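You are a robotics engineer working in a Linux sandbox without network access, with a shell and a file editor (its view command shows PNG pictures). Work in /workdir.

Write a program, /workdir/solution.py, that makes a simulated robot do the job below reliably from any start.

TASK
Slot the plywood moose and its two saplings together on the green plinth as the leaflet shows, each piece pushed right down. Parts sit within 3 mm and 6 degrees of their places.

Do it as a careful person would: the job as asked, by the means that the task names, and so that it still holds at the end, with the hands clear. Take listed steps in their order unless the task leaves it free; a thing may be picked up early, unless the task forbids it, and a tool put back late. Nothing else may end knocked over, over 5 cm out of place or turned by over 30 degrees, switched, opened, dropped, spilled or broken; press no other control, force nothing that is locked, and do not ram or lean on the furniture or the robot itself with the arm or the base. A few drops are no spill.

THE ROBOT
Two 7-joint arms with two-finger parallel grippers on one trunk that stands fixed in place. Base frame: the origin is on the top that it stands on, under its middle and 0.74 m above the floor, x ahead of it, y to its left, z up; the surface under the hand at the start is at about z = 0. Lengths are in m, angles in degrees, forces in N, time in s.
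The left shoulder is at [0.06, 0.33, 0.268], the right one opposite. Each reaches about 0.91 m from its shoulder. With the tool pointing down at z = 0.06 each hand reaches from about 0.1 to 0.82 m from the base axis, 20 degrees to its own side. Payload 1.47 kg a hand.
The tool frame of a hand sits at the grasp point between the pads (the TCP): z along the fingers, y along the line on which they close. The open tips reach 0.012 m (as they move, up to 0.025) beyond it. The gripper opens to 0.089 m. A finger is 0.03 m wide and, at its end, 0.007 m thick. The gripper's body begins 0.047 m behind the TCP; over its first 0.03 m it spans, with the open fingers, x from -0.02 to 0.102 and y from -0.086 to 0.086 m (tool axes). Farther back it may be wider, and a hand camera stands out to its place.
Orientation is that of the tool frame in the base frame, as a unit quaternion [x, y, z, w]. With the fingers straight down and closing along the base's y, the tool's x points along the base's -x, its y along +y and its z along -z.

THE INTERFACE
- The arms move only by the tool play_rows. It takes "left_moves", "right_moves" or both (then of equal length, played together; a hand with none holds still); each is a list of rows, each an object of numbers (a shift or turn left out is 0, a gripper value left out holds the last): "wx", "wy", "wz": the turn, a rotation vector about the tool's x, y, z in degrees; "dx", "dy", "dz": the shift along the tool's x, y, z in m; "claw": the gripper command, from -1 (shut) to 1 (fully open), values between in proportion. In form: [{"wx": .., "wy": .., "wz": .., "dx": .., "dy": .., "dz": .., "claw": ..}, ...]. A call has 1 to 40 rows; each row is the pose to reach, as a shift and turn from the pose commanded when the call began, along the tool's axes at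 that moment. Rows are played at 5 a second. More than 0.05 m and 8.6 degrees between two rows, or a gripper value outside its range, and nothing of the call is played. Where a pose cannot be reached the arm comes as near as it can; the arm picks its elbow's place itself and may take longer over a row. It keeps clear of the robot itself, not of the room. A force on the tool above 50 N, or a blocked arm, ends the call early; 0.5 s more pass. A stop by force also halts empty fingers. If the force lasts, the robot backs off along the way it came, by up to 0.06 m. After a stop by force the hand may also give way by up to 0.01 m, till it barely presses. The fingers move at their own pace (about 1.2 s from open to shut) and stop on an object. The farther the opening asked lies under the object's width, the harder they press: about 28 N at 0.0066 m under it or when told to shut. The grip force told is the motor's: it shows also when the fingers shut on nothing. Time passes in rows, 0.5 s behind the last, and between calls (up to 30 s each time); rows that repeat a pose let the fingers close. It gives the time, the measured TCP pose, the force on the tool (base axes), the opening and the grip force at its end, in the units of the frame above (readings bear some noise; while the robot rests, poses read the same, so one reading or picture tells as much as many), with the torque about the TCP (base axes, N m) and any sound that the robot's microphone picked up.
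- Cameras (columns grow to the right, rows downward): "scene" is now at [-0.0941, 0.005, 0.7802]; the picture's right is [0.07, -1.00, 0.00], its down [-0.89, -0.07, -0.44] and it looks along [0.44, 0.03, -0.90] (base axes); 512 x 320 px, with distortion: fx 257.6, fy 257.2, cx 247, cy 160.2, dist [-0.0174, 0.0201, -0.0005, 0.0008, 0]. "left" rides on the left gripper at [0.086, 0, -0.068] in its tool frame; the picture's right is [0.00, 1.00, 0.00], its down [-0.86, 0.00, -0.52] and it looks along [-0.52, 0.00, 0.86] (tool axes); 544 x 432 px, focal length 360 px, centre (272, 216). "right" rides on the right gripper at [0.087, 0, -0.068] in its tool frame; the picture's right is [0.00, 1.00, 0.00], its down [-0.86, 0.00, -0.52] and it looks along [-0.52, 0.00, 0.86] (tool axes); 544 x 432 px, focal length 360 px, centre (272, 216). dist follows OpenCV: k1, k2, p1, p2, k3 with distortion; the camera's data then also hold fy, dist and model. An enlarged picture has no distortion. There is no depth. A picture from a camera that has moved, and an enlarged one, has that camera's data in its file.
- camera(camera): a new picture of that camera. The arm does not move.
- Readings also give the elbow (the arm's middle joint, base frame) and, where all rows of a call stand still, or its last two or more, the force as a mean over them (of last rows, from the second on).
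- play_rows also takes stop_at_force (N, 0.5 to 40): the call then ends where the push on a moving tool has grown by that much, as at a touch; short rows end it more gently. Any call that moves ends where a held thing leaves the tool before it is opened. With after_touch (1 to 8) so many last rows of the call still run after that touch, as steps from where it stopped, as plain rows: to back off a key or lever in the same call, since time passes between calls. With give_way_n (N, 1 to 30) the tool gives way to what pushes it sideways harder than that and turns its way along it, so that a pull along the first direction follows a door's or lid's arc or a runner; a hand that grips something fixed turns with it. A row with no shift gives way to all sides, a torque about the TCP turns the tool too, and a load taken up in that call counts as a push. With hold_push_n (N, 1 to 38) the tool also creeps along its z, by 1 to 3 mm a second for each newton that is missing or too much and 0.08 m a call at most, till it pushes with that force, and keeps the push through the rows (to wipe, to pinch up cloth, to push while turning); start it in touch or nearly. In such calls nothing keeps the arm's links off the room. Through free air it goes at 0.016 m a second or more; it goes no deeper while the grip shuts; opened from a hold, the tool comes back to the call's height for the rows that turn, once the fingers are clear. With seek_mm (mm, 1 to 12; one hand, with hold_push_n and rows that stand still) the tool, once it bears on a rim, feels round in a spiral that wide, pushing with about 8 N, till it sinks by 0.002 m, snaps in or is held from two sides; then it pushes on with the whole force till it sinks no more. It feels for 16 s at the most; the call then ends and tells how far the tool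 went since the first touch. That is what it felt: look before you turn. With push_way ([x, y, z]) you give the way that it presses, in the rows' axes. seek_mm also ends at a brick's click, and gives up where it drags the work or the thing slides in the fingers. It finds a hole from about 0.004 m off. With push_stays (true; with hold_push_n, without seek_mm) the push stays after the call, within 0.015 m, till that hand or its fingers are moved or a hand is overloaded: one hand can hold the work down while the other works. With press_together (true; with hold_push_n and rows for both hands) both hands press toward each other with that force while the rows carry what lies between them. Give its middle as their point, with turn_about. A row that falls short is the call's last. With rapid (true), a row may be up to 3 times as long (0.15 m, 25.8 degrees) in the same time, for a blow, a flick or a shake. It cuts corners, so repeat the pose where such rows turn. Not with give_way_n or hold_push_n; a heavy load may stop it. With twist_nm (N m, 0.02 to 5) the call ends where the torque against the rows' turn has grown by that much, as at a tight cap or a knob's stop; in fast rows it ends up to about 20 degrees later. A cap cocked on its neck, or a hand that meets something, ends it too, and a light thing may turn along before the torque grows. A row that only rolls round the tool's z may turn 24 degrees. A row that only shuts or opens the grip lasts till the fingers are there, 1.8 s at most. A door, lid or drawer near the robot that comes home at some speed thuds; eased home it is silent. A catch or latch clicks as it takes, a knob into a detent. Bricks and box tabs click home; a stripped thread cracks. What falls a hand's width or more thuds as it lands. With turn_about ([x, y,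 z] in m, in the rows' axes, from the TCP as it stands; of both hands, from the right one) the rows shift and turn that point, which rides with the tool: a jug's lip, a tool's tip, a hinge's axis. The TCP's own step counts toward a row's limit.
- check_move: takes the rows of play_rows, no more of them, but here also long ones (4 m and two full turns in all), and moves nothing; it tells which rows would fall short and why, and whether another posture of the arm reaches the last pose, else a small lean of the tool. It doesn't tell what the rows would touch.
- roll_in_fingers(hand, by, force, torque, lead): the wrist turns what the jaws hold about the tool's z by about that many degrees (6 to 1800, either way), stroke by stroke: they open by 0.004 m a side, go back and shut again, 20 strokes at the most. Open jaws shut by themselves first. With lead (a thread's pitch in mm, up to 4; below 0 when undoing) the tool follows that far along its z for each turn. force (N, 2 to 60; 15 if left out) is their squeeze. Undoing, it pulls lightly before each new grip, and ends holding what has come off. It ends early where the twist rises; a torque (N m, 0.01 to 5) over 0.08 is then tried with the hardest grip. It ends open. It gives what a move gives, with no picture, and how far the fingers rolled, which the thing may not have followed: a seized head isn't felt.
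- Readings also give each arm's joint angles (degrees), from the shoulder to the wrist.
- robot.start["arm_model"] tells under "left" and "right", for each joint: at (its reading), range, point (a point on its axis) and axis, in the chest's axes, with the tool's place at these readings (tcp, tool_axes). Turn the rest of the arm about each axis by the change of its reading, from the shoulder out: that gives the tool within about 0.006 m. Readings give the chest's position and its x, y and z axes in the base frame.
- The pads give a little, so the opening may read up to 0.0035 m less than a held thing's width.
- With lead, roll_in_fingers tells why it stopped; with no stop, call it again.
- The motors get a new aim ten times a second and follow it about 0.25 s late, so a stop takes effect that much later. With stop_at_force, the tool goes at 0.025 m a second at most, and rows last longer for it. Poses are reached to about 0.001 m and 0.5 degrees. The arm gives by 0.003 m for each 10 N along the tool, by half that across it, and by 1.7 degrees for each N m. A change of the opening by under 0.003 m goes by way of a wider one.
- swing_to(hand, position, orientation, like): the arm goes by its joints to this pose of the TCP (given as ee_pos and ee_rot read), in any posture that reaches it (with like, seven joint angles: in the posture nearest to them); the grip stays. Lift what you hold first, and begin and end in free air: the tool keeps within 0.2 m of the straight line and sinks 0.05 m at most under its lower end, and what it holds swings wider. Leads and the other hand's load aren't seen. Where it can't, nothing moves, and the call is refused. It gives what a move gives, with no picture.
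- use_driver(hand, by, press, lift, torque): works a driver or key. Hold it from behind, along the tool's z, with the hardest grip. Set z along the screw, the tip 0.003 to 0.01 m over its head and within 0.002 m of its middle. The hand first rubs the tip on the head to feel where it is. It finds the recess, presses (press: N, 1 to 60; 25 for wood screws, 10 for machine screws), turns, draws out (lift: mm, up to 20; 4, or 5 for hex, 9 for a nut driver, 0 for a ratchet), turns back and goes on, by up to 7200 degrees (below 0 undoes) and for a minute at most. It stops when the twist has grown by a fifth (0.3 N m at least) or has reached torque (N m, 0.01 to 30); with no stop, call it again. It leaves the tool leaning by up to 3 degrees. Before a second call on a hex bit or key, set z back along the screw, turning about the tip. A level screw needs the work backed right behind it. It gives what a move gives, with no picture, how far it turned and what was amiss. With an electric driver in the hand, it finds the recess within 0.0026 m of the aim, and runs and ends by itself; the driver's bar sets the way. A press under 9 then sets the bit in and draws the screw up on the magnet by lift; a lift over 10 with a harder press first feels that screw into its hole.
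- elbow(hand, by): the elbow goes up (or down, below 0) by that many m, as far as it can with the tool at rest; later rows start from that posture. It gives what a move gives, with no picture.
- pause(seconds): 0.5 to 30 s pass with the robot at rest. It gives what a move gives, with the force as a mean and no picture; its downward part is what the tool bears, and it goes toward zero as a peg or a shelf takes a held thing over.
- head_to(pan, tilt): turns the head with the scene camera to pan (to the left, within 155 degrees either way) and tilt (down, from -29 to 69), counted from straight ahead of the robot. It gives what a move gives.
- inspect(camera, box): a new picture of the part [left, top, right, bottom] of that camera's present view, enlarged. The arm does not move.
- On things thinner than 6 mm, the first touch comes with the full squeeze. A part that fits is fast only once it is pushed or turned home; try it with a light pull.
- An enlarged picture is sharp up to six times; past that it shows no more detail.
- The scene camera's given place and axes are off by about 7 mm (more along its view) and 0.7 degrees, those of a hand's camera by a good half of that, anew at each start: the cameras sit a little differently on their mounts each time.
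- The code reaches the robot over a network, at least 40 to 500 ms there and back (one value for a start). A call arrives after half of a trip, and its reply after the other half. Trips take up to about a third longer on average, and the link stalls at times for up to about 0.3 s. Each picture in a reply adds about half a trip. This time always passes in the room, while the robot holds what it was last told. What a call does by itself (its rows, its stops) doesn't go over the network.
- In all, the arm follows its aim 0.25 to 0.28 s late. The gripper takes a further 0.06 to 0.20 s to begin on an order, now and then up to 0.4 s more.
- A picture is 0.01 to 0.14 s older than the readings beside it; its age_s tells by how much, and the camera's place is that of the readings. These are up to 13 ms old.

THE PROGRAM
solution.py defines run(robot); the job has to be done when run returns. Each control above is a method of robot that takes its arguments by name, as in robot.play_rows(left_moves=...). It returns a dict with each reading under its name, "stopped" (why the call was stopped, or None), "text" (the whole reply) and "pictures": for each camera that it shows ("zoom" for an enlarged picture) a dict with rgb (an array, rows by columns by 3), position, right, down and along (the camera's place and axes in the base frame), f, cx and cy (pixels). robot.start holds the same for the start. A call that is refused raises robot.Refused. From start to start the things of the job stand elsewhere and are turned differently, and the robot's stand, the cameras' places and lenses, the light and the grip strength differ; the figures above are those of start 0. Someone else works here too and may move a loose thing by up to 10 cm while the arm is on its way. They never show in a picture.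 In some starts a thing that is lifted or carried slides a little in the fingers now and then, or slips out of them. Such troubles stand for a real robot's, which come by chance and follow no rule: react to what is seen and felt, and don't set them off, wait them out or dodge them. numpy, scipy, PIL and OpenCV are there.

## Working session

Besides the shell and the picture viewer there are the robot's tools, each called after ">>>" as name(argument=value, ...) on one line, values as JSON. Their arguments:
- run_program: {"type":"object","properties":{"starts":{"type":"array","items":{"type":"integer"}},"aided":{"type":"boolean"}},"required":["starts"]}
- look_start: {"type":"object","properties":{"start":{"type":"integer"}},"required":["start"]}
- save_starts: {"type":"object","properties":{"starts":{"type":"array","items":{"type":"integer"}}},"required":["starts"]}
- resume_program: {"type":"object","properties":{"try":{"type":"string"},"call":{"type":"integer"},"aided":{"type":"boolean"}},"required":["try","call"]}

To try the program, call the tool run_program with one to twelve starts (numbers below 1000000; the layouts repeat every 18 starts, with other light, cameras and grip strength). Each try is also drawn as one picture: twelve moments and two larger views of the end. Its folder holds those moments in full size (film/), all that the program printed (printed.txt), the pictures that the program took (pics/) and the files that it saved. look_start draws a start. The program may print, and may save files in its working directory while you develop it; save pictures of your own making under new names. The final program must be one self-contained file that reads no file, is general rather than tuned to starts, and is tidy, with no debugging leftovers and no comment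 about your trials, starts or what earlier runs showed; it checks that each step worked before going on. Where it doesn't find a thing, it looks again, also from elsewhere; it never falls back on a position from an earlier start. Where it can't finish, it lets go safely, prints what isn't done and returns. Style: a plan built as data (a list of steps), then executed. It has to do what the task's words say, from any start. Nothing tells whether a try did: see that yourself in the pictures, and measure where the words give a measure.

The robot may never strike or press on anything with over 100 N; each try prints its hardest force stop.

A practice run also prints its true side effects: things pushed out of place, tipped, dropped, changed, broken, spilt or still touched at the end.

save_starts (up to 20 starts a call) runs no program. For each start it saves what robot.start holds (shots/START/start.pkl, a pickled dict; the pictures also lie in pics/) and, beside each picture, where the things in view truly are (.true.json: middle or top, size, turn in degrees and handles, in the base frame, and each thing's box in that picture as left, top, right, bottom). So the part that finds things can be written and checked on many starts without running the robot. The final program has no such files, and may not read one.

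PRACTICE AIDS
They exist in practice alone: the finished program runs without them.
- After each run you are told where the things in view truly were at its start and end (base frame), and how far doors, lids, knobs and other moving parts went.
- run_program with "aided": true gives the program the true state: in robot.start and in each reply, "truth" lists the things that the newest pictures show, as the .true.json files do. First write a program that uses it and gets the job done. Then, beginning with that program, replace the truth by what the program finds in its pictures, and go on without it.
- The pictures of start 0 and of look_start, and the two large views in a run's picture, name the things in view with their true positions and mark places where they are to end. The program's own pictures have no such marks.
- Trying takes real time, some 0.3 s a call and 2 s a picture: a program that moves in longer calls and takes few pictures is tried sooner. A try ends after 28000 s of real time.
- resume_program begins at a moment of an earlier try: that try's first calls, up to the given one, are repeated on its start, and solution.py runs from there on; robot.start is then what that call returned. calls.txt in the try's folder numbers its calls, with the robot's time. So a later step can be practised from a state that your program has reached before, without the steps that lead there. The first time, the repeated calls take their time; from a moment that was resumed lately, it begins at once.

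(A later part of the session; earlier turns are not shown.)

```bash
cd /workdir; ls; ls runs/011_start14 | head -80; cat runs/011_start14/log.txt
```

```text
dev
pics
runs
shots
solution.py
src
start0
tmp
calls.txt
film
film.png
log.txt
pics
printed.txt
solution.py
v001.pkl
v002.pkl
v003.pkl
v004.pkl
v005.pkl
v006.pkl
v007.pkl
v008.pkl
v009.pkl
v010.pkl
v011.pkl
v012.pkl
v013.pkl
v014.pkl
v015.pkl
v016.pkl
v017.pkl
v018.pkl
v019.pkl
v020.pkl
v021.pkl
v022.pkl
v023.pkl
v024.pkl
v025.pkl
v026.pkl
v027.pkl
v028.pkl
v029.pkl
v030.pkl
v031.pkl
v032.pkl
v033.pkl
v034.pkl
v035.pkl
v036.pkl
v037.pkl
v038.pkl
v039.pkl
v040.pkl
v041.pkl
v042.pkl
v043.pkl
v044.pkl
v045.pkl
  [1] t=2/2 swing right [ 0.394 -0.22   0.497] [  36.    6.  -37.   67.   25.  134. -138.] off 3.0 
  [4] t=6/5 swing left [0.394 0.22  0.497] [  25.    5.  -24.   67.   24.  133. -137.] off 4.0 
  [6] fit plinth 1 v [1] 0.84 [284.6  20.4  -0.2  -0.    0.  105.7]
  [7] t=12/12 swing left [0.22 0.02 0.21] [  16.  -30.   42.  141.   22.   65. -137.] off 2.0 
  [10] t=17/16 swing left [ 0.285 -0.044  0.21 ] [ 35.  -6.  23. 127.   4.  58. -34.] off 3.0 
  [13] t=21/20 swing left [0.35 0.02 0.21] [ 24.  -9.  22. 129.   3.  58.  44.] off 2.0 
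  [16] t=25/23 swing left [0.285 0.085 0.21 ] [  3. -34.  40. 143.  22.  66. 119.] off 0.0 
  [19] t=29/26 swing left [0.4  0.34 0.42] [-29. -26.  19. 108.   9.  96. 109.] off 1.0 
  [20] t=31/27 swing right [0.22 0.02 0.21] [  64.  -15.    0.  135.    1.   60. -116.] off 0.0 
  [23] t=39/32 swing right [ 0.285 -0.044  0.21 ] [ 28. -20.  23. 138.   8.  61. 135.] off 3.0 
  [26] t=43/36 swing right [0.35 0.02 0.21] [ 34.  -2.  17. 123.  -0.  59.  51.] off 3.0 
  [29] t=48/40 swing right [0.285 0.085 0.21 ] [ 39.   1.  23. 120.   0.  59. -29.] off 3.0 
  calibrate True [(array([ 3.9,  1.6, -2.7,  0.5, -0.1, -0.2]), array([-0.004, -0.039,  0.159], dtype=float32)), (array([-0.7, -8.2, -5.7, -0.3, -0.1, -0.1]), array([-0.058, -0.022, -0.081], dtype=float32))] [ 0.28   0.023 -0.   ] 106.41160714788661
  [31] fit rack 1 v [1] 0.52 [-1.1 -1.7 -0.   0.   0.   0.3]
  [32] t=55/50 swing right [ 0.479 -0.243  0.265] [ 12. -10.  -0. 122.  -0.  67.   8.] off 1.0 
  [35] t=59/53 swing right [ 0.416 -0.259  0.279] [ -6. -34.  20. 142.   2.  58.  37.] off 0.0 
  [37] fit rack 1 v [11, 12] 0.42 [-0.5  2.3 -0.3 -0.   0.   0.4]
  identify [('antlers', 0.67), ('muzzle', 0.44), ('sapling', 0.55), ('scarf', 0.7), ('sapling', 0.65)]
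  [37] fit rack 1 v [11, 12] 0.00 (0.09)
  [37] fit rack 1 v [11, 12] 0.27 [-1.9  0.5 -0.3 -0.  -0.   0.4]
  identify [('muzzle', 0.43), ('sapling', 0.56), ('scarf', 0.69), ('sapling', 0.65)]
  [37] fit holder 1 v [1] 0.64 [ 0.2  0.3  0.  -0.  -0.   0.7]
  [38] t=74/74 swing left [0.495 0.13  0.265] [  2.   0.  24. 111.  -1.  68.  41.] off 4.0 
  [41] t=77/76 swing left [0.496 0.086 0.265] [  4.   4.  26. 107.  -2.  69.  17.] off 6.0 
  [43] fit holder 1 v [13, 14] 0.35 [-0.3  0.3 -0.2 -0.  -0.   0.7]
  identify [('body', 0.75)]
  [43] fit holder 1 v [13, 14] 0.00 (0.13)
  [43] fit holder 1 v [13, 14] 0.00 (0.17)
  [43] fit rack 1 v [2] 0.45 [ 0.9  1.2 -0.  -0.   0.  -1.2]
  [44] t=84/83 swing left [0.419 0.316 0.265] [-22. -25.  20. 134.  10.  69. -25.] off 0.0 
  [47] t=88/87 swing left [0.394 0.279 0.265] [-16. -30.  20. 137.  11.  71. -51.] off 0.0 
  [49] fit rack 1 v [15, 16] 0.34 [ 0.2  2.3 -0.2 -0.  -0.  -1.2]
  identify [('belly rib', 0.63), ('leg', 0.49), ('shoulder rib', 0.79), ('belly rib', 0.74), ('leg', 0.52)]
  [49] fit rack 1 v [15, 16] 0.00 (0.15)
  [49] fit rack 1 v [15, 16] 0.00 (0.11)
STEP Step(piece='sapling', seat=(16, 43, 10, 0), depth=12, hold=(0, 39), push=10)
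  [51] t=97/96 swing right [ 0.395 -0.248  0.194] [ -7. -24.  19. 144.   9.  58.  18.] off 1.0 
  [52] fit rack 6 v [17] 0.78 [ 0.2 -0.  -0.2  0.  -0.   0. ]
  [52] fit sapling 1 v [17] 0.90 [-0.   0.3  0.   0.3  0.1 -0.2]
  [54] fit rack 6 v [18] 0.74 [-0.2  0.   0.6  0.  -0.   0. ]
  [54] fit sapling 1 v [18] 0.93 [-0.2  0.1  0.   0.3  0.1 -0.1]
  [59] t=111/113 swing right [0.326 0.02  0.194] [ 27.  -4.  25. 127.   2.  57. -55.] off 5.0 
  [60] t=114/119 swing left [0.4   0.132 0.174] [ -3.  -6.  21. 134.  29.  62.  58.] off 1.0 
  [63] fit plinth 1 v [19, 20] 0.74 [ 0.4 -0.6 -0.6 -0.  -0.   0. ]
  [63] fit sapling 1 v [19, 20] 0.68 [ 1.4 -0.6 -3.5  0.1  0.1 -0. ]
measured [ 1.4 -0.6 -3.5  0.1  0.1 -0. ] plinth [279.532  22.295  -0.834] -73.57198134569718
  [67] fit plinth 1 v [21, 22] 0.58 [-0.2  0.4  0.2  0.   0.  -0. ]
  [67] fit sapling 1 v [21, 22] 0.61 [-0.6  0.2 -0.5  0.   0.2 -0. ]
measured [ 0.8 -0.4 -4.   0.1  0.3 -0. ] plinth [279.81   22.59   -0.598] -73.59149174089025
hover [-0.6 -0.7 16.4 -0.1  0.4  0.1]
  [68] stopped play_rows stopped in row 8 (right hand): the force on the tool changed by as much as was asked; the commanded pose now lies on the row's line, as far along as the tool got
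entry stopped in row 8 (right hand): the force on the tool changed by as much as was asked; the commanded pose now lies on the row's line, as far along as the tool got [ 0.3  0.4 11.7 -0.2 -0.2  0.1] [0.1 0.  0.2]
  [69] stopped play_rows stopped in row 5 (right hand): it sank and bears again, or is held from two sides; the commanded pose is now the measured one
seek t: 133.0
left_ee_pos: [0.4005, 0.1316, 0.1731]
left_ee_rot: [0.861, 0.464, -0.182, 0.098]
left_contact_force: [0.0, -0.8, 0.8]
left_mean force: [0.02, -0.11, -0.02]
left_ft_torque: [-0.01, -0.01, 0.02]
left_finger_gap: 0.0888
left_finger_force: 0.1
left_joint angles: [-3.3, -6.4, 21.3, 134.0, 28.8, 62.1, 58.4]
left_elbow: [0.0763, 0.3127, 0.5645]
right_ee_pos: [0.3231, 0.02, 0.076]
right_ee_rot: [ [ 0.2 -1.9 -1.   0.7 -0.3  0.1] [-0.3 -0.2  1.6]
down None [ 0.  -1.7 -1.   0.7 -0.3  0.1] [-0.6 -0.2  0.3]
push None [ 0.2 -0.4 -1.3  0.8 -0.4 -0.2] [-2.3 -3.8 11. ]
  [73] fit plinth 1 v [23, 24] 0.45 [-0.7 -1.1  0.4 -0.  -0.  -0.2]
  [73] fit sapling 1 v [23, 24] 0.59 [-1.5  0.   1.7 -0.   0.4  0. ]
measured [-0.7 -0.4 -2.3  0.1  0.7 -0. ] plinth [278.518  22.969  -0.162] -73.80126878965334
seated [-0.8  0.8 -0.1  0.8  0.   0.1]
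  [77] fit plinth 2 v [25] 0.63 [ 0.2 -0.8 -0.2  0.   0.1  0.1]
  [77] fit sapling 1 v [25] 0.70 [ 0.6 -1.  -0.3 -0.8  0.2 -0.7]
released [-0.2 -0.2 -0.4 -0.1  0.2 -0.6]
STEP Step(piece='sapling', seat=(-16, -43, 10, 0), depth=12, hold=(0, 39), push=10)
  [79] t=148/168 swing right [ 0.41  -0.174  0.194] [  24.  -14.   -0.  138.   -0.   56. -145.] off 0.0 
  [80] fit rack 5 v [26] 0.68 [-0.9  0.1  0.3  0.   0.   0.1]
  [80] fit sapling 1 v [26] 0.78 [-0.2  0.   0.   0.1  0.1  0. ]
  [82] fit rack 5 v [27] 0.63 [ 0.4 -0.1 -0.6 -0.  -0.  -0.1]
  [82] fit sapling 1 v [27] 0.84 [ 0.1 -0.2  0.  -0.2 -0.  -0.2]
  [87] t=163/189 swing right [0.232 0.026 0.194] [ 62. -12.   2. 136.   1.  56. -43.] off 3.0 
  [88] t=164/192 swing left [0.34  0.105 0.173] [  6. -10.  20. 137.  26.  67.  48.] off 0.0 
  [91] fit plinth 2 v [28, 29] 0.77 [-0.2  0.1 -0.2  0.  -0.1  0.2]
  [91] fit sapling 1 v [28, 29] 0.64 [-0.1  0.2 -0.5 -0.2 -0.3  0. ]
measured [-0.1  0.2 -0.5 -0.2 -0.3  0. ] plinth [277.803  22.728  -0.625] -73.46291488963199
  [95] fit plinth 2 v [30, 31] 0.67 [-0.1  0.4  0.3  0.  -0.  -0. ]
  [95] fit sapling 1 v [30, 31] 0.50 [-0.   0.1 -0.2 -0.   0.1  0. ]
measured [-0.2  0.3 -0.7 -0.2 -0.3  0. ] plinth [278.156  22.985  -0.279] -73.49366599169446
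hover [-0.3  0.2 16.   0.1 -0.3  0. ]
  [96] stopped play_rows stopped in row 7 (right hand): the force on the tool changed by as much as was asked; the commanded pose now lies on the row's line, as far along as the tool got
entry stopped in row 7 (right hand): the force on the tool changed by as much as was asked; the commanded pose now lies on the row's line, as far along as the tool got [-0.7  0.2 11.4  0.2 -0.2  0. ] [0.1 0.8 1.2]
  [97] stopped play_rows stopped in row 5 (right hand): it sank and bears again, or is held from two sides; the commanded pose is now the measured one
seek t: 180.3
left_ee_pos: [0.341, 0.1055, 0.1731]
left_ee_rot: [0.929, 0.305, -0.198, 0.065]
left_contact_force: [-0.3, -0.5, -0.2]
left_mean force: [0.05, -0.14, -0.05]
left_ft_torque: [0.01, -0.02, 0.0]
left_finger_gap: 0.0888
left_finger_force: 0.0
left_joint angles: [5.8, -9.4, 19.8, 136.2, 26.3, 67.3, 47.9]
left_elbow: [0.0593, 0.3122, 0.5651]
right_ee_pos: [0.2312, 0.0264, 0.0731]
right_ee_rot:  [-0.3  1.5 -1.  -0.1  0.4 -0. ] [-0.7 -0.3  1.5]
down None [ 0.   1.2 -1.  -0.1  0.2 -0. ] [-0.6 -0.4  0.9]
push None [ 0.   0.9 -1.1  0.1  0.3 -0. ] [-2.4 -3.8 10. ]
  [101] fit plinth 2 v [32, 33] 0.72 [-0.2 -0.8 -0.1 -0.  -0.   0.6]
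  [101] fit sapling 1 v [32, 33] 0.54 [ 0.4  0.   0.8  0.1 -0.3 -0. ]
measured [ 0.2  0.4  0.1 -0.1 -0.6  0. ] plinth [277.375  22.973  -0.341] -72.91085660519893
seated [ 0.7 -0.  -0.2  0.2  0.  -0.7]
  [105] fit plinth 3 v [34] 0.62 [ 0.2 -0.5 -0.2 -0.   0.1 -0.2]
  [105] fit sapling 1 v [34] 0.63 [-0.5  1.2 -0.6 -0.2 -0.2  0.2]
released [ 0.1  1.2 -0.8 -0.  -0.2 -0.5]
STEP Step(piece='leg', seat=(64, 0, 10, 90), depth=12, hold=(0, 78), push=10)
  [107] t=195/233 swing left [0.319 0.313 0.248] [  4. -44.   0. 150.   0.  74. -30.] off 0.0 
  [108] fit rack 6 v [35] 0.76 [-0.2  0.2  0.3 -0.  -0.  -0.1]
  [108] fit leg 1 v [35] 0.64 [ 0.2 -0.  -0.  -0.1  0.1  0. ]
  [110] fit rack 6 v [36] 0.66 [ 0.2 -0.2 -0.2  0.   0.  -0. ]
  [110] fit leg 1 v [36] 0.73 [ 0.  -0.   0.  -0.   0.1 -0. ]
  [115] t=209/252 swing right [ 0.4   -0.358  0.42 ] [ -4. -23.  -1. 108.  -0.  95. -64.] off 1.0 
  [116] t=212/256 swing left [ 0.296 -0.039  0.233] [  56.   -6.    2.  123.    0.   63. -106.] off 2.0 
  [117] t=216/261 swing right [ 0.379 -0.15   0.176] [ 14. -10.   3. 138.  26.  64.  56.] off 3.0 
  [120] fit plinth 3 v [37, 38] 0.48 [ 0.4  0.1  0.6 -0.  -0.1 -0.5]
  [120] fit leg 1 v [37, 38] 0.70 [-0.7  0.3  0.8  0.  -0.1  0.2]
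measured [-0.7  0.3  0.8  0.  -0.1  0.2] plinth [277.175  22.341   0.054] -73.58528291105529
  [124] fit plinth 3 v [39, 40] 0.62 [-0.6 -0.1 -0.2 -0.   0.   0.3]
  [124] fit leg 1 v [39, 40] 0.75 [ 0.3 -0.4 -0.5 -0.1  0.1 -0.1]
measured [-0.4 -0.1  0.3 -0.   0.1  0.1] plinth [276.945  22.925  -0.154] -73.28564288521704
hover [ 0.5 -0.8 16.6 -0.2  0.2 -0.2]
  [125] stopped play_rows stopped in row 6 (left hand): the force on the tool changed by as much as was asked; the commanded pose now lies on the row's line, as far along as the tool got
entry stopped in row 6 (left hand): the force on the tool changed by as much as was asked; the commanded pose now lies on the row's line, as far along as the tool got [ 0.3 -0.  11.4 -0.2  0.1 -0.2] [0.4 0.  0.8]
  [126] stopped play_rows stopped in row 5 (left hand): it sank and bears again, or is held from two sides; the commanded pose is now the measured one
seek t: 228.2
left_ee_pos: [0.2963, -0.0391, 0.1116]
left_ee_rot: [-0.146, 0.989, 0.005, -0.002]
left_contact_force: [0.1, 0.5, 0.7]
left_mean force: [-0.73, 0.82, 4.91]
left_ft_torque: [0.03, 0.02, 0.0]
left_finger_gap: 0.0062
left_finger_force: 22.8
left_joint angles: [54.8, 4.3, 2.6, 132.6, -0.4, 43.8, -105.6]
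left_elbow: [0.1016, 0.269, 0.5574]
right_ee_pos: [0.379, -0.1497, 0.1764]
right_ee_rot: [ [ 0.1 -0.  -0.7  0.6  0.2  0.1] [0.1 0.5 0.7]
down None [ 0.2 -0.3 -0.7  0.6  0.2  0. ] [0.9 0.4 1. ]
push None [ 0.1 -1.4 -0.8  0.7  0.2  0. ] [0.  2.6 8. ]
  [130] fit plinth 3 v [41, 42] 0.67 [ 0.3 -0.3  0.   0.   0.   0.1]
  [130] fit leg 1 v [41, 42] 0.77 [ 0.1  0.3  0.9 -0.  -0.5 -0.3]
measured [-0.2  0.2  1.2 -0.1 -0.4 -0.2] plinth [276.739  22.517  -0.123] -73.2335490047285
seated [ 0.4 -0.7  0.1  0.7 -0.3 -0.3]
  [134] fit plinth 4 v [43] 0.63 [-0.6  0.3 -0.  -0.  -0.  -0. ]
  [134] fit leg 1 v [43] 0.84 [-0.6  1.2 -0.5 -0.7  0.   0.3]
released [-0.2  0.5 -0.4 -0.  -0.3 -0. ]
STEP Step(piece='leg', seat=(-64, 0, 10, 90), depth=12, hold=(0, 78), push=10)
  [136] t=243/299 swing left [0.382 0.408 0.233] [-13. -27.  -1. 142.  -0.  65. -47.] off 1.0 
  [137] fit rack 5 v [44] 0.65 [ 0.1 -0.   0.2 -0.  -0.   0.2]
  [137] fit leg 1 v [44] 0.70 [-0.2 -0.2 -0.1 -0.1 -0.   0.3]
  [139] fit rack 5 v [45] 0.65 [ 0.1 -0.7 -0.3 -0.  -0.  -0. ]
  [139] fit leg 1 v [45] 0.77 [ 0.3  0.1 -0.1  0.  -0.1 -0. ]
  [144] t=257/316 swing left [0.258 0.085 0.246] [  51.  -31.   -0.  143.    0.   69. -112.] off 0.0 
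  [144] SOUND heard: thud
  [145] t=258/317 swing right [ 0.341 -0.027  0.177] [ 14. -10.   3. 137.  26.  64.  56.] off 23.0 stopped (left hand): the held thing left the tool; the commanded pose is now the measured one
```

```bash
cd /workdir; wc -l src/*.py dev/*.py; cat src/00_head.py src/10_geometry.py src/20_kit.py
```

```text
   12 src/00_head.py
  139 src/10_geometry.py
   51 src/20_kit.py
  180 src/30_vision.py
   92 src/35_search.py
  142 src/50_arm.py
  197 src/60_rig.py
  153 src/70_scout.py
  175 src/80_build.py
   40 dev/dbg.py
   44 dev/devlib.py
   54 dev/e1.py
   26 dev/e2.py
   39 dev/e3.py
    8 dev/e4.py
   18 dev/feas.py
   29 dev/kin0.py
   16 dev/layouts.py
   65 dev/lib0.py
    4 dev/mock.py
   12 dev/mont.py
   20 dev/ortho.py
 1516 total
"""Slots the plywood moose and its two saplings together on the green plinth."""

from collections import namedtuple
from itertools import chain, product

import cv2
import numpy as np
from numpy.linalg import inv, norm
from scipy.optimize import linear_sum_assignment
from scipy.spatial import cKDTree
from scipy.spatial.transform import Rotation

# ---------------------------------------------------------------- geometry

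MM = 0.001
UP = np.array([0.0, 0.0, 1.0])


def pose(position=(0, 0, 0), turn=None):
    matrix = np.eye(4)
    matrix[:3, 3] = position
    if turn is not None:
        matrix[:3, :3] = turn
    return matrix


def turn(axis, degrees):
    return Rotation.from_euler(axis, degrees, degrees=True).as_matrix()


def upright(x, y, z, yaw):
    return pose((x, y, z), turn("z", yaw))


def nudge(step):
    """The pose of a small step: a shift in metres, then a rotation vector in radians."""
    return pose(step[:3], Rotation.from_rotvec(step[3:]).as_matrix())


def step_between(first, second):
    """The step that leads from one pose to another, in the axes of the first."""
    change = inv(first) @ second
    return np.r_[change[:3, 3], Rotation.from_matrix(change[:3, :3]).as_rotvec()]


def gap_between(first, second):
    """How far two poses are apart: metres and degrees."""
    step = step_between(first, second)
    return norm(step[:3]), np.degrees(norm(step[3:]))


def moved(matrix, points):
    return np.asarray(points) @ matrix[:3, :3].T + matrix[:3, 3]


def shifted(matrix, shift):
    return pose(matrix[:3, 3] + shift, matrix[:3, :3])


def yaw_of(matrix):
    return np.degrees(np.arctan2(matrix[1, 0], matrix[0, 0]))


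def unit(vectors):
    return vectors / np.maximum(norm(vectors, axis=-1, keepdims=True), 1e-12)


class Shape:
    """A prism: closed loops in an x-z plane (mm; the outline, then holes), thick along y, then laid in place."""

    def __init__(self, loops, thickness, colour=None, spacing=1.5, laid=np.eye(4)):
        self.half, self.colour, self.unlaid = thickness * MM / 2, colour, inv(laid)
        self.loops = [self._wound(np.array(loop, float) * MM, hole=k > 0) for k, loop in enumerate(loops)]
        self.starts = np.vstack(self.loops)
        self.ends = np.vstack([np.roll(loop, -1, axis=0) for loop in self.loops])
        self.low, self.high = self.starts.min(axis=0), self.starts.max(axis=0)
        self.corners = moved(laid, [(x, y, z) for x, z in self.loops[0] for y in (-self.half, self.half)])
        samples = np.array([sample for loop in self.loops for sample in self._edges(loop, spacing * MM)])
        points, self.tangents, self.face_a, self.face_b = samples.transpose(1, 0, 2) @ laid[:3, :3].T
        self.points = points + laid[:3, 3] + 0.003 * MM * (self.face_a + self.face_b)
        bend = np.sum(self.face_a * self.face_b, axis=1)
        self.sharp, square = bend < 0.7, np.abs(bend) < 0.01
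        rim, faces = self.points[square][::2], np.array([self.face_a[square][::2], self.face_b[square][::2]])
        self.skin, self.skin_normals = np.vstack(rim - 2.5 * MM * faces[::-1]), np.vstack(faces)

    @staticmethod
    def _wound(loop, hole):
        after = np.roll(loop, -1, axis=0)
        clockwise = np.sum(loop[:, 0] * after[:, 1] - loop[:, 1] * after[:, 0]) < 0
        return loop if clockwise == hole else loop[::-1]

    def _edges(self, loop, spacing):
        """Points on the prism's edges, each with its tangent and the normals of its two faces."""
        def spread(length):
            count = max(1, round(length / spacing))
            return (np.arange(count) + 0.5) / count * length

        starts = np.insert(loop, 1, 0.0, axis=1)
        sides = np.roll(starts, -1, axis=0) - starts
        across = np.array([0.0, 1.0, 0.0])
        normals = np.cross(across, unit(sides))
        for k, (start, side) in enumerate(zip(starts, sides)):
            for face in (across, -across):
                for distance in spread(norm(side)):
                    yield start + unit(side) * distance + face * self.half, unit(side), normals[k], face
            for distance in spread(2 * self.half):
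                yield start + across * (distance - self.half), across, normals[k], normals[k - 1]

    def spaced(self, count):
        """So many points that are spread evenly over the edges."""
        chosen, gaps = [], norm(self.points, axis=1)
        for _ in range(count):
            chosen.append(self.points[gaps.argmax()])
            gaps = np.minimum(gaps if len(chosen) > 1 else np.inf, norm(self.points - chosen[-1], axis=1))
        return np.array(chosen)

    def hides(self, eye, points):
        """Whether the sight line to each point passes through the prism (all in the shape's axes)."""
        eye = moved(self.unlaid, eye)
        rays = moved(self.unlaid, points) - eye
        rays[np.abs(rays) < 1e-9] = 1e-9
        low = np.array([self.low[0], -self.half, self.low[1]]) + 0.05 * MM
        high = np.array([self.high[0], self.half, self.high[1]]) - 0.05 * MM
        first, second = (low - eye) / rays, (high - eye) / rays
        enter = np.maximum(np.minimum(first, second).max(axis=1), 0)
        leave = np.minimum(np.maximum(first, second).min(axis=1), 1 - 0.5 * MM / norm(rays, axis=1))
        hidden = enter < leave
        if hidden.any():
            ray = rays[hidden][:, None, ::2]
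            side, start = self.ends - self.starts, self.starts - eye[::2]
            cross = ray[..., 0] * side[:, 1] - ray[..., 1] * side[:, 0]
            cross[np.abs(cross) < 1e-15] = 1e-15
            on_ray = (start[:, 0] * side[:, 1] - start[:, 1] * side[:, 0]) / cross
            on_side = (start[:, 0] * ray[..., 1] - start[:, 1] * ray[..., 0]) / cross
            beyond = (on_side >= 0) & (on_side < 1) & (on_ray > enter[hidden, None])
            begins_inside = beyond.sum(axis=1) % 2 == 1
            hidden[hidden] = begins_inside | (beyond & (on_ray < leave[hidden, None])).any(axis=1)
        return hidden


def rectangle(x, z, width, height):
    return [(x + dx * width / 2, z + dz * height / 2) for dx, dz in ((-1, -1), (1, -1), (1, 1), (-1, 1))]


def ellipse(half_width, half_height, corners):
    angles = np.linspace(0, 2 * np.pi, corners, endpoint=False)
    return np.c_[half_width * np.cos(angles), half_height * np.sin(angles)]


def mirrored(right_half):
    return list(right_half) + [(-x, z) for x, z in reversed(right_half) if x != 0]
# ---------------------------------------------------------------- the kit (outlines in mm)

PLY, SLOT = 6.0, 6.6
GREEN, DARK_GREEN, RED, BLACK = (89, 106, 69), (44, 59, 39), (127, 42, 36), (45, 36, 30)
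BROWN, TAN, CREAM, BEECH = (88, 56, 39), (150, 106, 66), (170, 143, 113), (125, 93, 65)


def notch(x, mouth, floor):
    """The corners of a slot with a lead-in, from its left lip to its right."""
    throat = mouth + 3.5 * np.sign(floor - mouth)
    side = [(SLOT / 2 + 2.5, mouth), (SLOT / 2, throat), (SLOT / 2, floor)]
    return [(x - dx, z) for dx, z in side] + [(x + dx, z) for dx, z in reversed(side)]


def oval(width, height, slot_depth, colour):
    side = np.array([(0.547, 0), (0.78, 0.107), (0.928, 0.248), (0.997, 0.419), (0.975, 0.595), (0.864, 0.76),
                     (0.678, 0.887), (0.402, 0.972), (0, 1)]) * (width / 2, height)
    return Shape([mirrored(notch(0, 0, slot_depth)[3:] + side.tolist())], PLY, colour)


def comb(length, width, slots, laid=np.eye(4)):
    cuts = [(x + dx, z) for x in slots for dx, z in ((-3.6, 26), (-3.6, 12), (3.6, 12), (3.6, 26))]
    outline = [(-length / 2, 0), (-length / 2, 26)] + cuts + [(length / 2, 26), (length / 2, 0)]
    return Shape([outline], width, BEECH, spacing=3, laid=laid)


PIECES = {
    "sapling": Shape([mirrored([(10, 0), (12, 2), (12, 12), (5, 13), (5, 18), (21, 18), (10.5, 32), (16, 32),
                                (7, 45), (11, 45), (0, 63)])], PLY, DARK_GREEN),
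    "leg": Shape([mirrored([(0, 60), (9, 57), (15, 45), (17, 17), (15, 2), (17, 0), (27, 0), (29, 2), (29, 17),
                            (27, 40), (29, 72), (26, 93), (16, 104)] + notch(0, 104, 86)[:2:-1])], PLY, BLACK),
    "body": Shape([[(-89, 38), (-70, 52), (-50, 54), *notch(-32, 54, 38), *notch(0, 54.5, 38), (9.5, 55.5),
                    (23, 64.5), *notch(32, 65.3, 48), (60, 70), *notch(92, 73.7, 58), (101.5, 74), (114.5, 86),
                    *notch(124, 86, 68), (133, 86), (148, 75), *notch(158, 74, 58), (176, 70), (182, 58), (180, 46),
                    (172, 40), (156, 42), (136, 46), (122, 38), (118, 17), (112, 20), (109.5, 37), (102, 38),
                    (84, 30), (78, 8), (75, 0), *notch(64, 0, 16)[::-1], *notch(-64, 0, 16)[::-1], (-75, 0),
                    (-80, 8), (-82, 26), (-87, 32)]], PLY, BROWN),
    "belly rib": oval(54, 68, 34, TAN),
    "shoulder rib": oval(72, 86, 50, BROWN),
    "scarf": oval(46, 62, 28, RED),
    "muzzle": oval(36, 52, 20, BLACK),
    "antlers": Shape([mirrored(notch(0, 0, 16)[3:] + [
        (15, 0), (16, 14), (33.5, 17), (38, 25), (17, 28), (17, 34), (58, 42), (72, 54), (78, 76), (68, 64),
        (66, 84), (57, 68), (52, 88), (45, 68), (37, 82), (33, 58), (24, 66), (19, 52)])], PLY, CREAM),
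}
PLINTH = Shape([[*ellipse(118, 58, 32)], rectangle(64, 0, SLOT, 58.6), rectangle(-64, 0, SLOT, 58.6),
                rectangle(16, 43, 24.6, SLOT), rectangle(-16, -43, 24.6, SLOT)], 22, GREEN,
               laid=pose((0, 0, 11 * MM), turn("x", -90)))
RACK_SLOTS = (-76, -38, 0, 38, 76)
RACK = comb(190, 74, RACK_SLOTS)
BODY_HOLDER = comb(60, 116, [0], laid=upright(0, 0, 0, 90))
```

```bash
cd /workdir; cat src/30_vision.py src/35_search.py
```

```text
# ---------------------------------------------------------------- fitting shapes to pictures

SHADOW_HEIGHT = 4 * MM


class Lens:
    """A hand camera: the correction to its stated place and axes, and its colour cast, found by calibration."""

    def __init__(self):
        self.correction, self.cast = np.eye(4), np.zeros(3)


class View:
    """One picture, with the camera that took it and the things that may stand in its way."""

    def __init__(self, picture, eye, lens, blockers=()):
        left, _, right = np.linalg.svd(np.c_[picture["right"], picture["down"], picture["along"]])
        self.stated = pose(eye, left @ right)
        self.lens, self.blockers = lens, list(blockers)
        self.focal = picture["f"]
        self.centre = np.array([picture["cx"], picture["cy"]]) - 0.5
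        self.rgb = picture["rgb"].astype(np.float32)
        self.tones = cv2.GaussianBlur(self.rgb, (0, 0), 0.7)
        self.size = np.array(self.rgb.shape[1::-1])

    @property
    def camera(self):
        return self.stated @ self.lens.correction

    def project(self, points):
        """Pixels and depths of points."""
        local = moved(inv(self.camera), points)
        depth = np.maximum(local[..., 2], 1e-3)
        return self.centre + self.focal * local[..., :2] / depth[..., None], depth

    def contains(self, pixels, margin=2):
        return np.all((pixels > margin) & (pixels < self.size - 1 - margin), axis=-1)

    def sees(self, points, scene):
        pixels, depth = self.project(points)
        seen = self.contains(pixels) & (depth > 0.02)
        for part in list(scene) + self.blockers:
            back = inv(part.pose)
            seen[seen] = ~part.shape.hides(moved(back, self.camera[:3, 3]), moved(back, points[seen]))
        return seen


class Part:
    """A shape at a pose, and the part that it stands in."""

    def __init__(self, name, shape, place=None):
        self.name, self.shape, self.pose, self.support = name, shape, place, None

    @property
    def corners(self):
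        return moved(self.pose, self.shape.corners)


def sample(image, pixels):
    """The image's values at any array of pixel positions."""
    flat = pixels.reshape(-1, 2).astype(np.float32)
    grid = np.pad(flat, ((0, -len(flat) % 512 + 512), (0, 0))).reshape(-1, 512, 2)
    values = cv2.remap(image, grid, None, cv2.INTER_LINEAR, borderMode=cv2.BORDER_REPLICATE)
    return values.reshape(grid.shape[0] * 512, -1)[:len(flat)].reshape(*pixels.shape[:-1], -1)


def visible_edges(view, parts, scene):
    """Points and tangents of the parts' outlines and sharp edges that the view should show."""
    points, tangents = [], []
    for part in parts:
        shape = part.shape
        sight = unit(moved(inv(part.pose), view.camera[:3, 3]) - shape.points)
        first, second = np.sum(sight * shape.face_a, axis=1), np.sum(sight * shape.face_b, axis=1)
        outline = first * second < 0
        crease = shape.sharp & (first > 0) & (second > 0)
        keep = (outline | crease) & (np.abs(np.sum(sight * shape.tangents, axis=1)) < 0.97)
        points.append(moved(part.pose, shape.points[keep]))
        tangents.append(shape.tangents[keep] @ part.pose[:3, :3].T)
    points, tangents = np.vstack(points), np.vstack(tangents)
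    seen = points[:, 2] > SHADOW_HEIGHT
    seen[seen] = view.sees(points[seen], list(parts) + [other for other in scene if other not in parts])
    return points[seen], tangents[seen]


def edge_profiles(view, points, tangents, reach):
    """Each point's pixel and edge normal, and along that normal the colour change and contrast."""
    pixels, _ = view.project(points)
    along = unit(view.project(points + tangents * 0.1 * MM)[0] - pixels)
    normals = along[:, ::-1] * (1, -1)
    across = np.arange(-reach - 1, reach + 2)[None, :, None, None] * normals[:, None, None]
    aside = np.array([-2.0, -1.0, 0.0, 1.0, 2.0])[None, None, :, None] * along[:, None, None]
    tones = sample(view.tones, pixels[:, None, None] + across + aside).mean(axis=2)
    change = norm(tones[:, 2:] - tones[:, :-2], axis=-1)
    return pixels, normals, change, change / (tones[:, 1:-1].mean(axis=-1) + 25)


def pixels_per_metre(view, points):
    return view.focal / np.median(view.project(points)[1])


def match_edges(view, points, tangents, reach):
    """For each point: the normal, the signed pixels to the edge found within reach (m), its weight."""
    span = int(np.clip(np.ceil(reach * pixels_per_metre(view, points)), 2, 40)) + 1
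    _, normals, change, contrast = edge_profiles(view, points, tangents, span)
    before, here, after, contrast = change[:, :-2], change[:, 1:-1], change[:, 2:], contrast[:, 1:-1]
    offsets = np.arange(-span + 1, span)
    weights = ((here >= before) & (here > after) & (contrast > 0.03)) * contrast / (contrast + 0.15)
    best = (weights * np.exp(-(offsets / span) ** 2)).argmax(axis=1)
    before, here, after, weights = (table[np.arange(len(points)), best] for table in (before, here, after, weights))
    fraction = 0.5 * (after - before) / np.maximum(2 * here - before - after, 1e-6)
    return normals, offsets[best] + np.clip(fraction, -0.5, 0.5), weights


def pixel_slopes(view, points, normals, frame):
    """How fast each point's pixel moves along its normal as the points step in the given frame."""
    camera = view.camera
    x, y, z = moved(inv(camera), points).T
    pull = np.c_[normals[:, 0], normals[:, 1], -(normals[:, 0] * x + normals[:, 1] * y) / z]
    pull = (view.focal * pull / z[:, None]) @ camera[:3, :3].T @ frame[:3, :3]
    return np.c_[pull, np.cross(moved(inv(frame), points), pull)]


def carry(parts, old, new):
    """Moves parts along with a frame that goes from old to new."""
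    change = new @ inv(old)
    for part in parts:
        part.pose = change @ part.pose


def spread(shift, degrees):
    """Standard deviations of a pose, from millimetres and degrees along and about x, y, z."""
    return np.maximum(np.r_[np.broadcast_to(shift, 3) * MM, np.radians(np.broadcast_to(degrees, 3))], 1e-6)


def fit(parts, views, scene, doubt, reaches=(2.0, 1.0, 0.5, 0.3), expected=None, lenses=()):
    """Moves parts as one, in the axes of the first, until their edges lie on those in the views.

    doubt tells how far they may be from the expected pose. Lenses given are calibrated too.
    """
    lead = parts[0]
    expected = lead.pose.copy() if expected is None else expected
    stiffness = np.concatenate([doubt] + [spread(4, 0.6)] * len(lenses)) ** -2.0
    for reach in reaches:
        edges = [visible_edges(view, parts, scene) for view in views]
        began = lead.pose.copy()
        for _ in range(3):
            strain = [step_between(expected, lead.pose)]
            strain += [step_between(np.eye(4), lens.correction) for lens in lenses]
            normal, pull = np.diag(stiffness), -stiffness * np.concatenate(strain)
            change = lead.pose @ inv(began)
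            for view, (points, tangents) in zip(views, edges):
                if len(points) < 5:
                    continue
                points, tangents = moved(change, points), tangents @ change[:3, :3].T
                normals, offsets, weights = match_edges(view, points, tangents, reach * MM)
                slopes = np.zeros((len(points), len(stiffness)))
                slopes[:, :6] = pixel_slopes(view, points, normals, lead.pose)
                if view.lens in lenses:
                    first = 6 + 6 * lenses.index(view.lens)
                    slopes[:, first:first + 6] = -pixel_slopes(view, points, normals, view.camera)
                scale = max(0.4, 0.35 * reach * MM * pixels_per_metre(view, points))
                weights = weights / (1 + (offsets / scale) ** 2) ** 2 / (2 * scale) ** 2
                normal += slopes.T @ (slopes * weights[:, None])
                pull += slopes.T @ (weights * offsets)
            step = np.linalg.solve(normal, pull)
            carry(parts, lead.pose, lead.pose @ nudge(step[:6]))
            for lens, lens_step in zip(lenses, step[6:].reshape(-1, 6)):
                lens.correction = lens.correction @ nudge(lens_step)


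def agreement(parts, views, scene, slack=0.5 * MM):
    """The share of the parts' visible edges that the views show in their places."""
    hits = []
    for view in views:
        points, tangents = visible_edges(view, parts, scene)
        if len(points) >= 5:
            _, offsets, weights = match_edges(view, points, tangents, slack)
            hits.append((weights > 0.2) & (np.abs(offsets) < max(0.8, slack * pixels_per_metre(view, points))))
    hits = np.concatenate(hits) if hits else []
    return float(np.mean(hits)) if len(hits) >= 20 else 0.0
# ---------------------------------------------------------------- recognising shapes

TABLE = np.array([(0.0, -0.7), (0.6, 0.8)])
FAIR_LIKENESS = 0.25


def tint(colours):
    """Colours as logarithms: red over green, blue over green, and brightness."""
    red, green, blue = np.moveaxis(np.log(np.asarray(colours, np.float32) + 8), -1, 0)
    return np.stack([red - green, blue - green, (red + green + blue) / 3], axis=-1)


def colour_match(view, colours, paint):
    """From 0 to 1: how well colours in a view fit a paint."""
    wanted = tint(paint)
    slack = np.array([0.1 + 0.25 * abs(wanted[0] - 0.2), 0.12, 0.6])
    return 1 / (1 + np.sum(((tint(colours) - view.lens.cast - wanted) / slack) ** 2, axis=-1) ** 2 / 4)


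def skin_colours(view, part, scene):
    """The colours that the view shows where the part's surface should be."""
    shape = part.shape
    facing = np.sum(unit(moved(inv(part.pose), view.camera[:3, 3]) - shape.skin) * shape.skin_normals, axis=1)
    points = moved(part.pose, shape.skin[facing > 0.35])
    points = points[view.sees(points, [part] + [other for other in scene if other is not part])]
    return sample(view.tones, view.project(points)[0]) if len(points) else np.zeros((0, 3))


def likeness(parts, views, scene):
    """From 0 to 1: how well the views show the parts in their places, by edges and by colour."""
    scene = list(parts) + [other for other in scene if other not in parts]
    matches = np.concatenate([colour_match(view, skin_colours(view, part, scene), part.shape.colour)
                              for view in views for part in parts])
    return agreement(parts, views, scene) * float(np.mean(matches)) if len(matches) >= 10 else 0.0


def level_map(view, height, area, cell, paint):
    """A level plane as the view shows it, on a grid: edge strength by doubled direction, and colour match."""
    x, y = np.meshgrid(*(np.arange(low, high, cell / 2) for low, high in area.T))
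    pixels, depth = view.project(np.dstack([x, y, np.full_like(x, height)]))
    blurred = cv2.GaussianBlur(view.rgb, (0, 0), max(0.5, 0.3 * cell * view.focal / np.median(depth)))
    colours = cv2.remap(blurred, pixels.astype(np.float32), None, cv2.INTER_LINEAR)
    levels = np.log(colours + 25)
    edges = np.sum((cv2.Sobel(levels, cv2.CV_32F, 1, 0) + 1j * cv2.Sobel(levels, cv2.CV_32F, 0, 1)) ** 2, axis=-1)
    edges /= np.abs(edges) + 0.5 ** 2
    layers = np.dstack([edges.real, edges.imag, colour_match(view, colours, paint)])
    return cv2.GaussianBlur((layers * view.contains(pixels, 4)[..., None]).astype(np.float32), (0, 0), 1.3)[::2, ::2]


def search(view, shape, area, posture=np.eye(4), cell=3 * MM, sweep=180, count=4):
    """Likely poses of a shape that rests on the table in a posture, by the edges and colour of its top face."""
    points, skin = moved(posture, shape.points), moved(posture, shape.skin)
    tangents, height = shape.tangents @ posture[:3, :3].T, points[:, 2].max()
    top = (points[:, 2] > height - 0.1 * MM) & (np.abs(tangents[:, 2]) < 0.1)
    points, tangents, skin = (a @ (1, 1j, 0) for a in (points[top], tangents[top], skin[skin[:, 2] > height - 0.1 * MM]))
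    radius = int(np.abs(points).max() / cell) + 2
    grid = np.stack(np.meshgrid(*np.linspace(*area, 40).T, height), axis=-1).reshape(-1, 3)
    shown = grid[view.sees(grid, []), :2]
    if not len(shown):
        return []
    area = np.array([shown.min(axis=0), shown.max(axis=0)]) + np.array([[-1], [1]]) * (radius + 5) * cell
    layers = level_map(view, height, area, cell, shape.colour)
    yaws = np.linspace(0, sweep, int(np.radians(sweep) * radius / 1.6) + 1, endpoint=False)
    scores = []
    for spin in np.exp(1j * np.radians(yaws)):
        stamp = np.zeros((2 * radius + 1, 2 * radius + 1, 3), np.float32)
        normals = -(tangents * spin) ** 2
        for layer, (spots, values) in enumerate(((points, normals.real), (points, normals.imag), (skin, 0.4))):
            cells = np.rint(spots * spin / cell + radius * (1 + 1j))
            np.add.at(stamp, (cells.imag.astype(int), cells.real.astype(int), layer), values / len(spots))
        scores.append(cv2.matchTemplate(layers, stamp, cv2.TM_CCORR))
    scores, poses = np.array(scores), []
    for _ in range(count):
        k, row, column = np.unravel_index(scores.argmax(), scores.shape)
        poses.append(upright(*(area[0] + cell * (radius + np.array([column, row]))), 0, yaws[k]) @ posture)
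        scores[:, max(row - 6, 0):row + 7, max(column - 6, 0):column + 7] = -1
    return poses


def best_fit(parts, starts, views, scene, doubt, reaches):
    """Fits parts from several starting poses of the first, keeps the best and gives its likeness.

    Where none is fair, the parts stay where they were.
    """
    lead, trials = parts[0], [(FAIR_LIKENESS, parts[0].pose)]
    for start in starts:
        carry(parts, lead.pose, start)
        fit(parts, views, scene, doubt, reaches)
        trials.append((likeness(parts, views, scene), lead.pose))
    score, best = max(trials, key=lambda trial: trial[0])
    carry(parts, lead.pose, best)
    return score if score > FAIR_LIKENESS else 0.0
```

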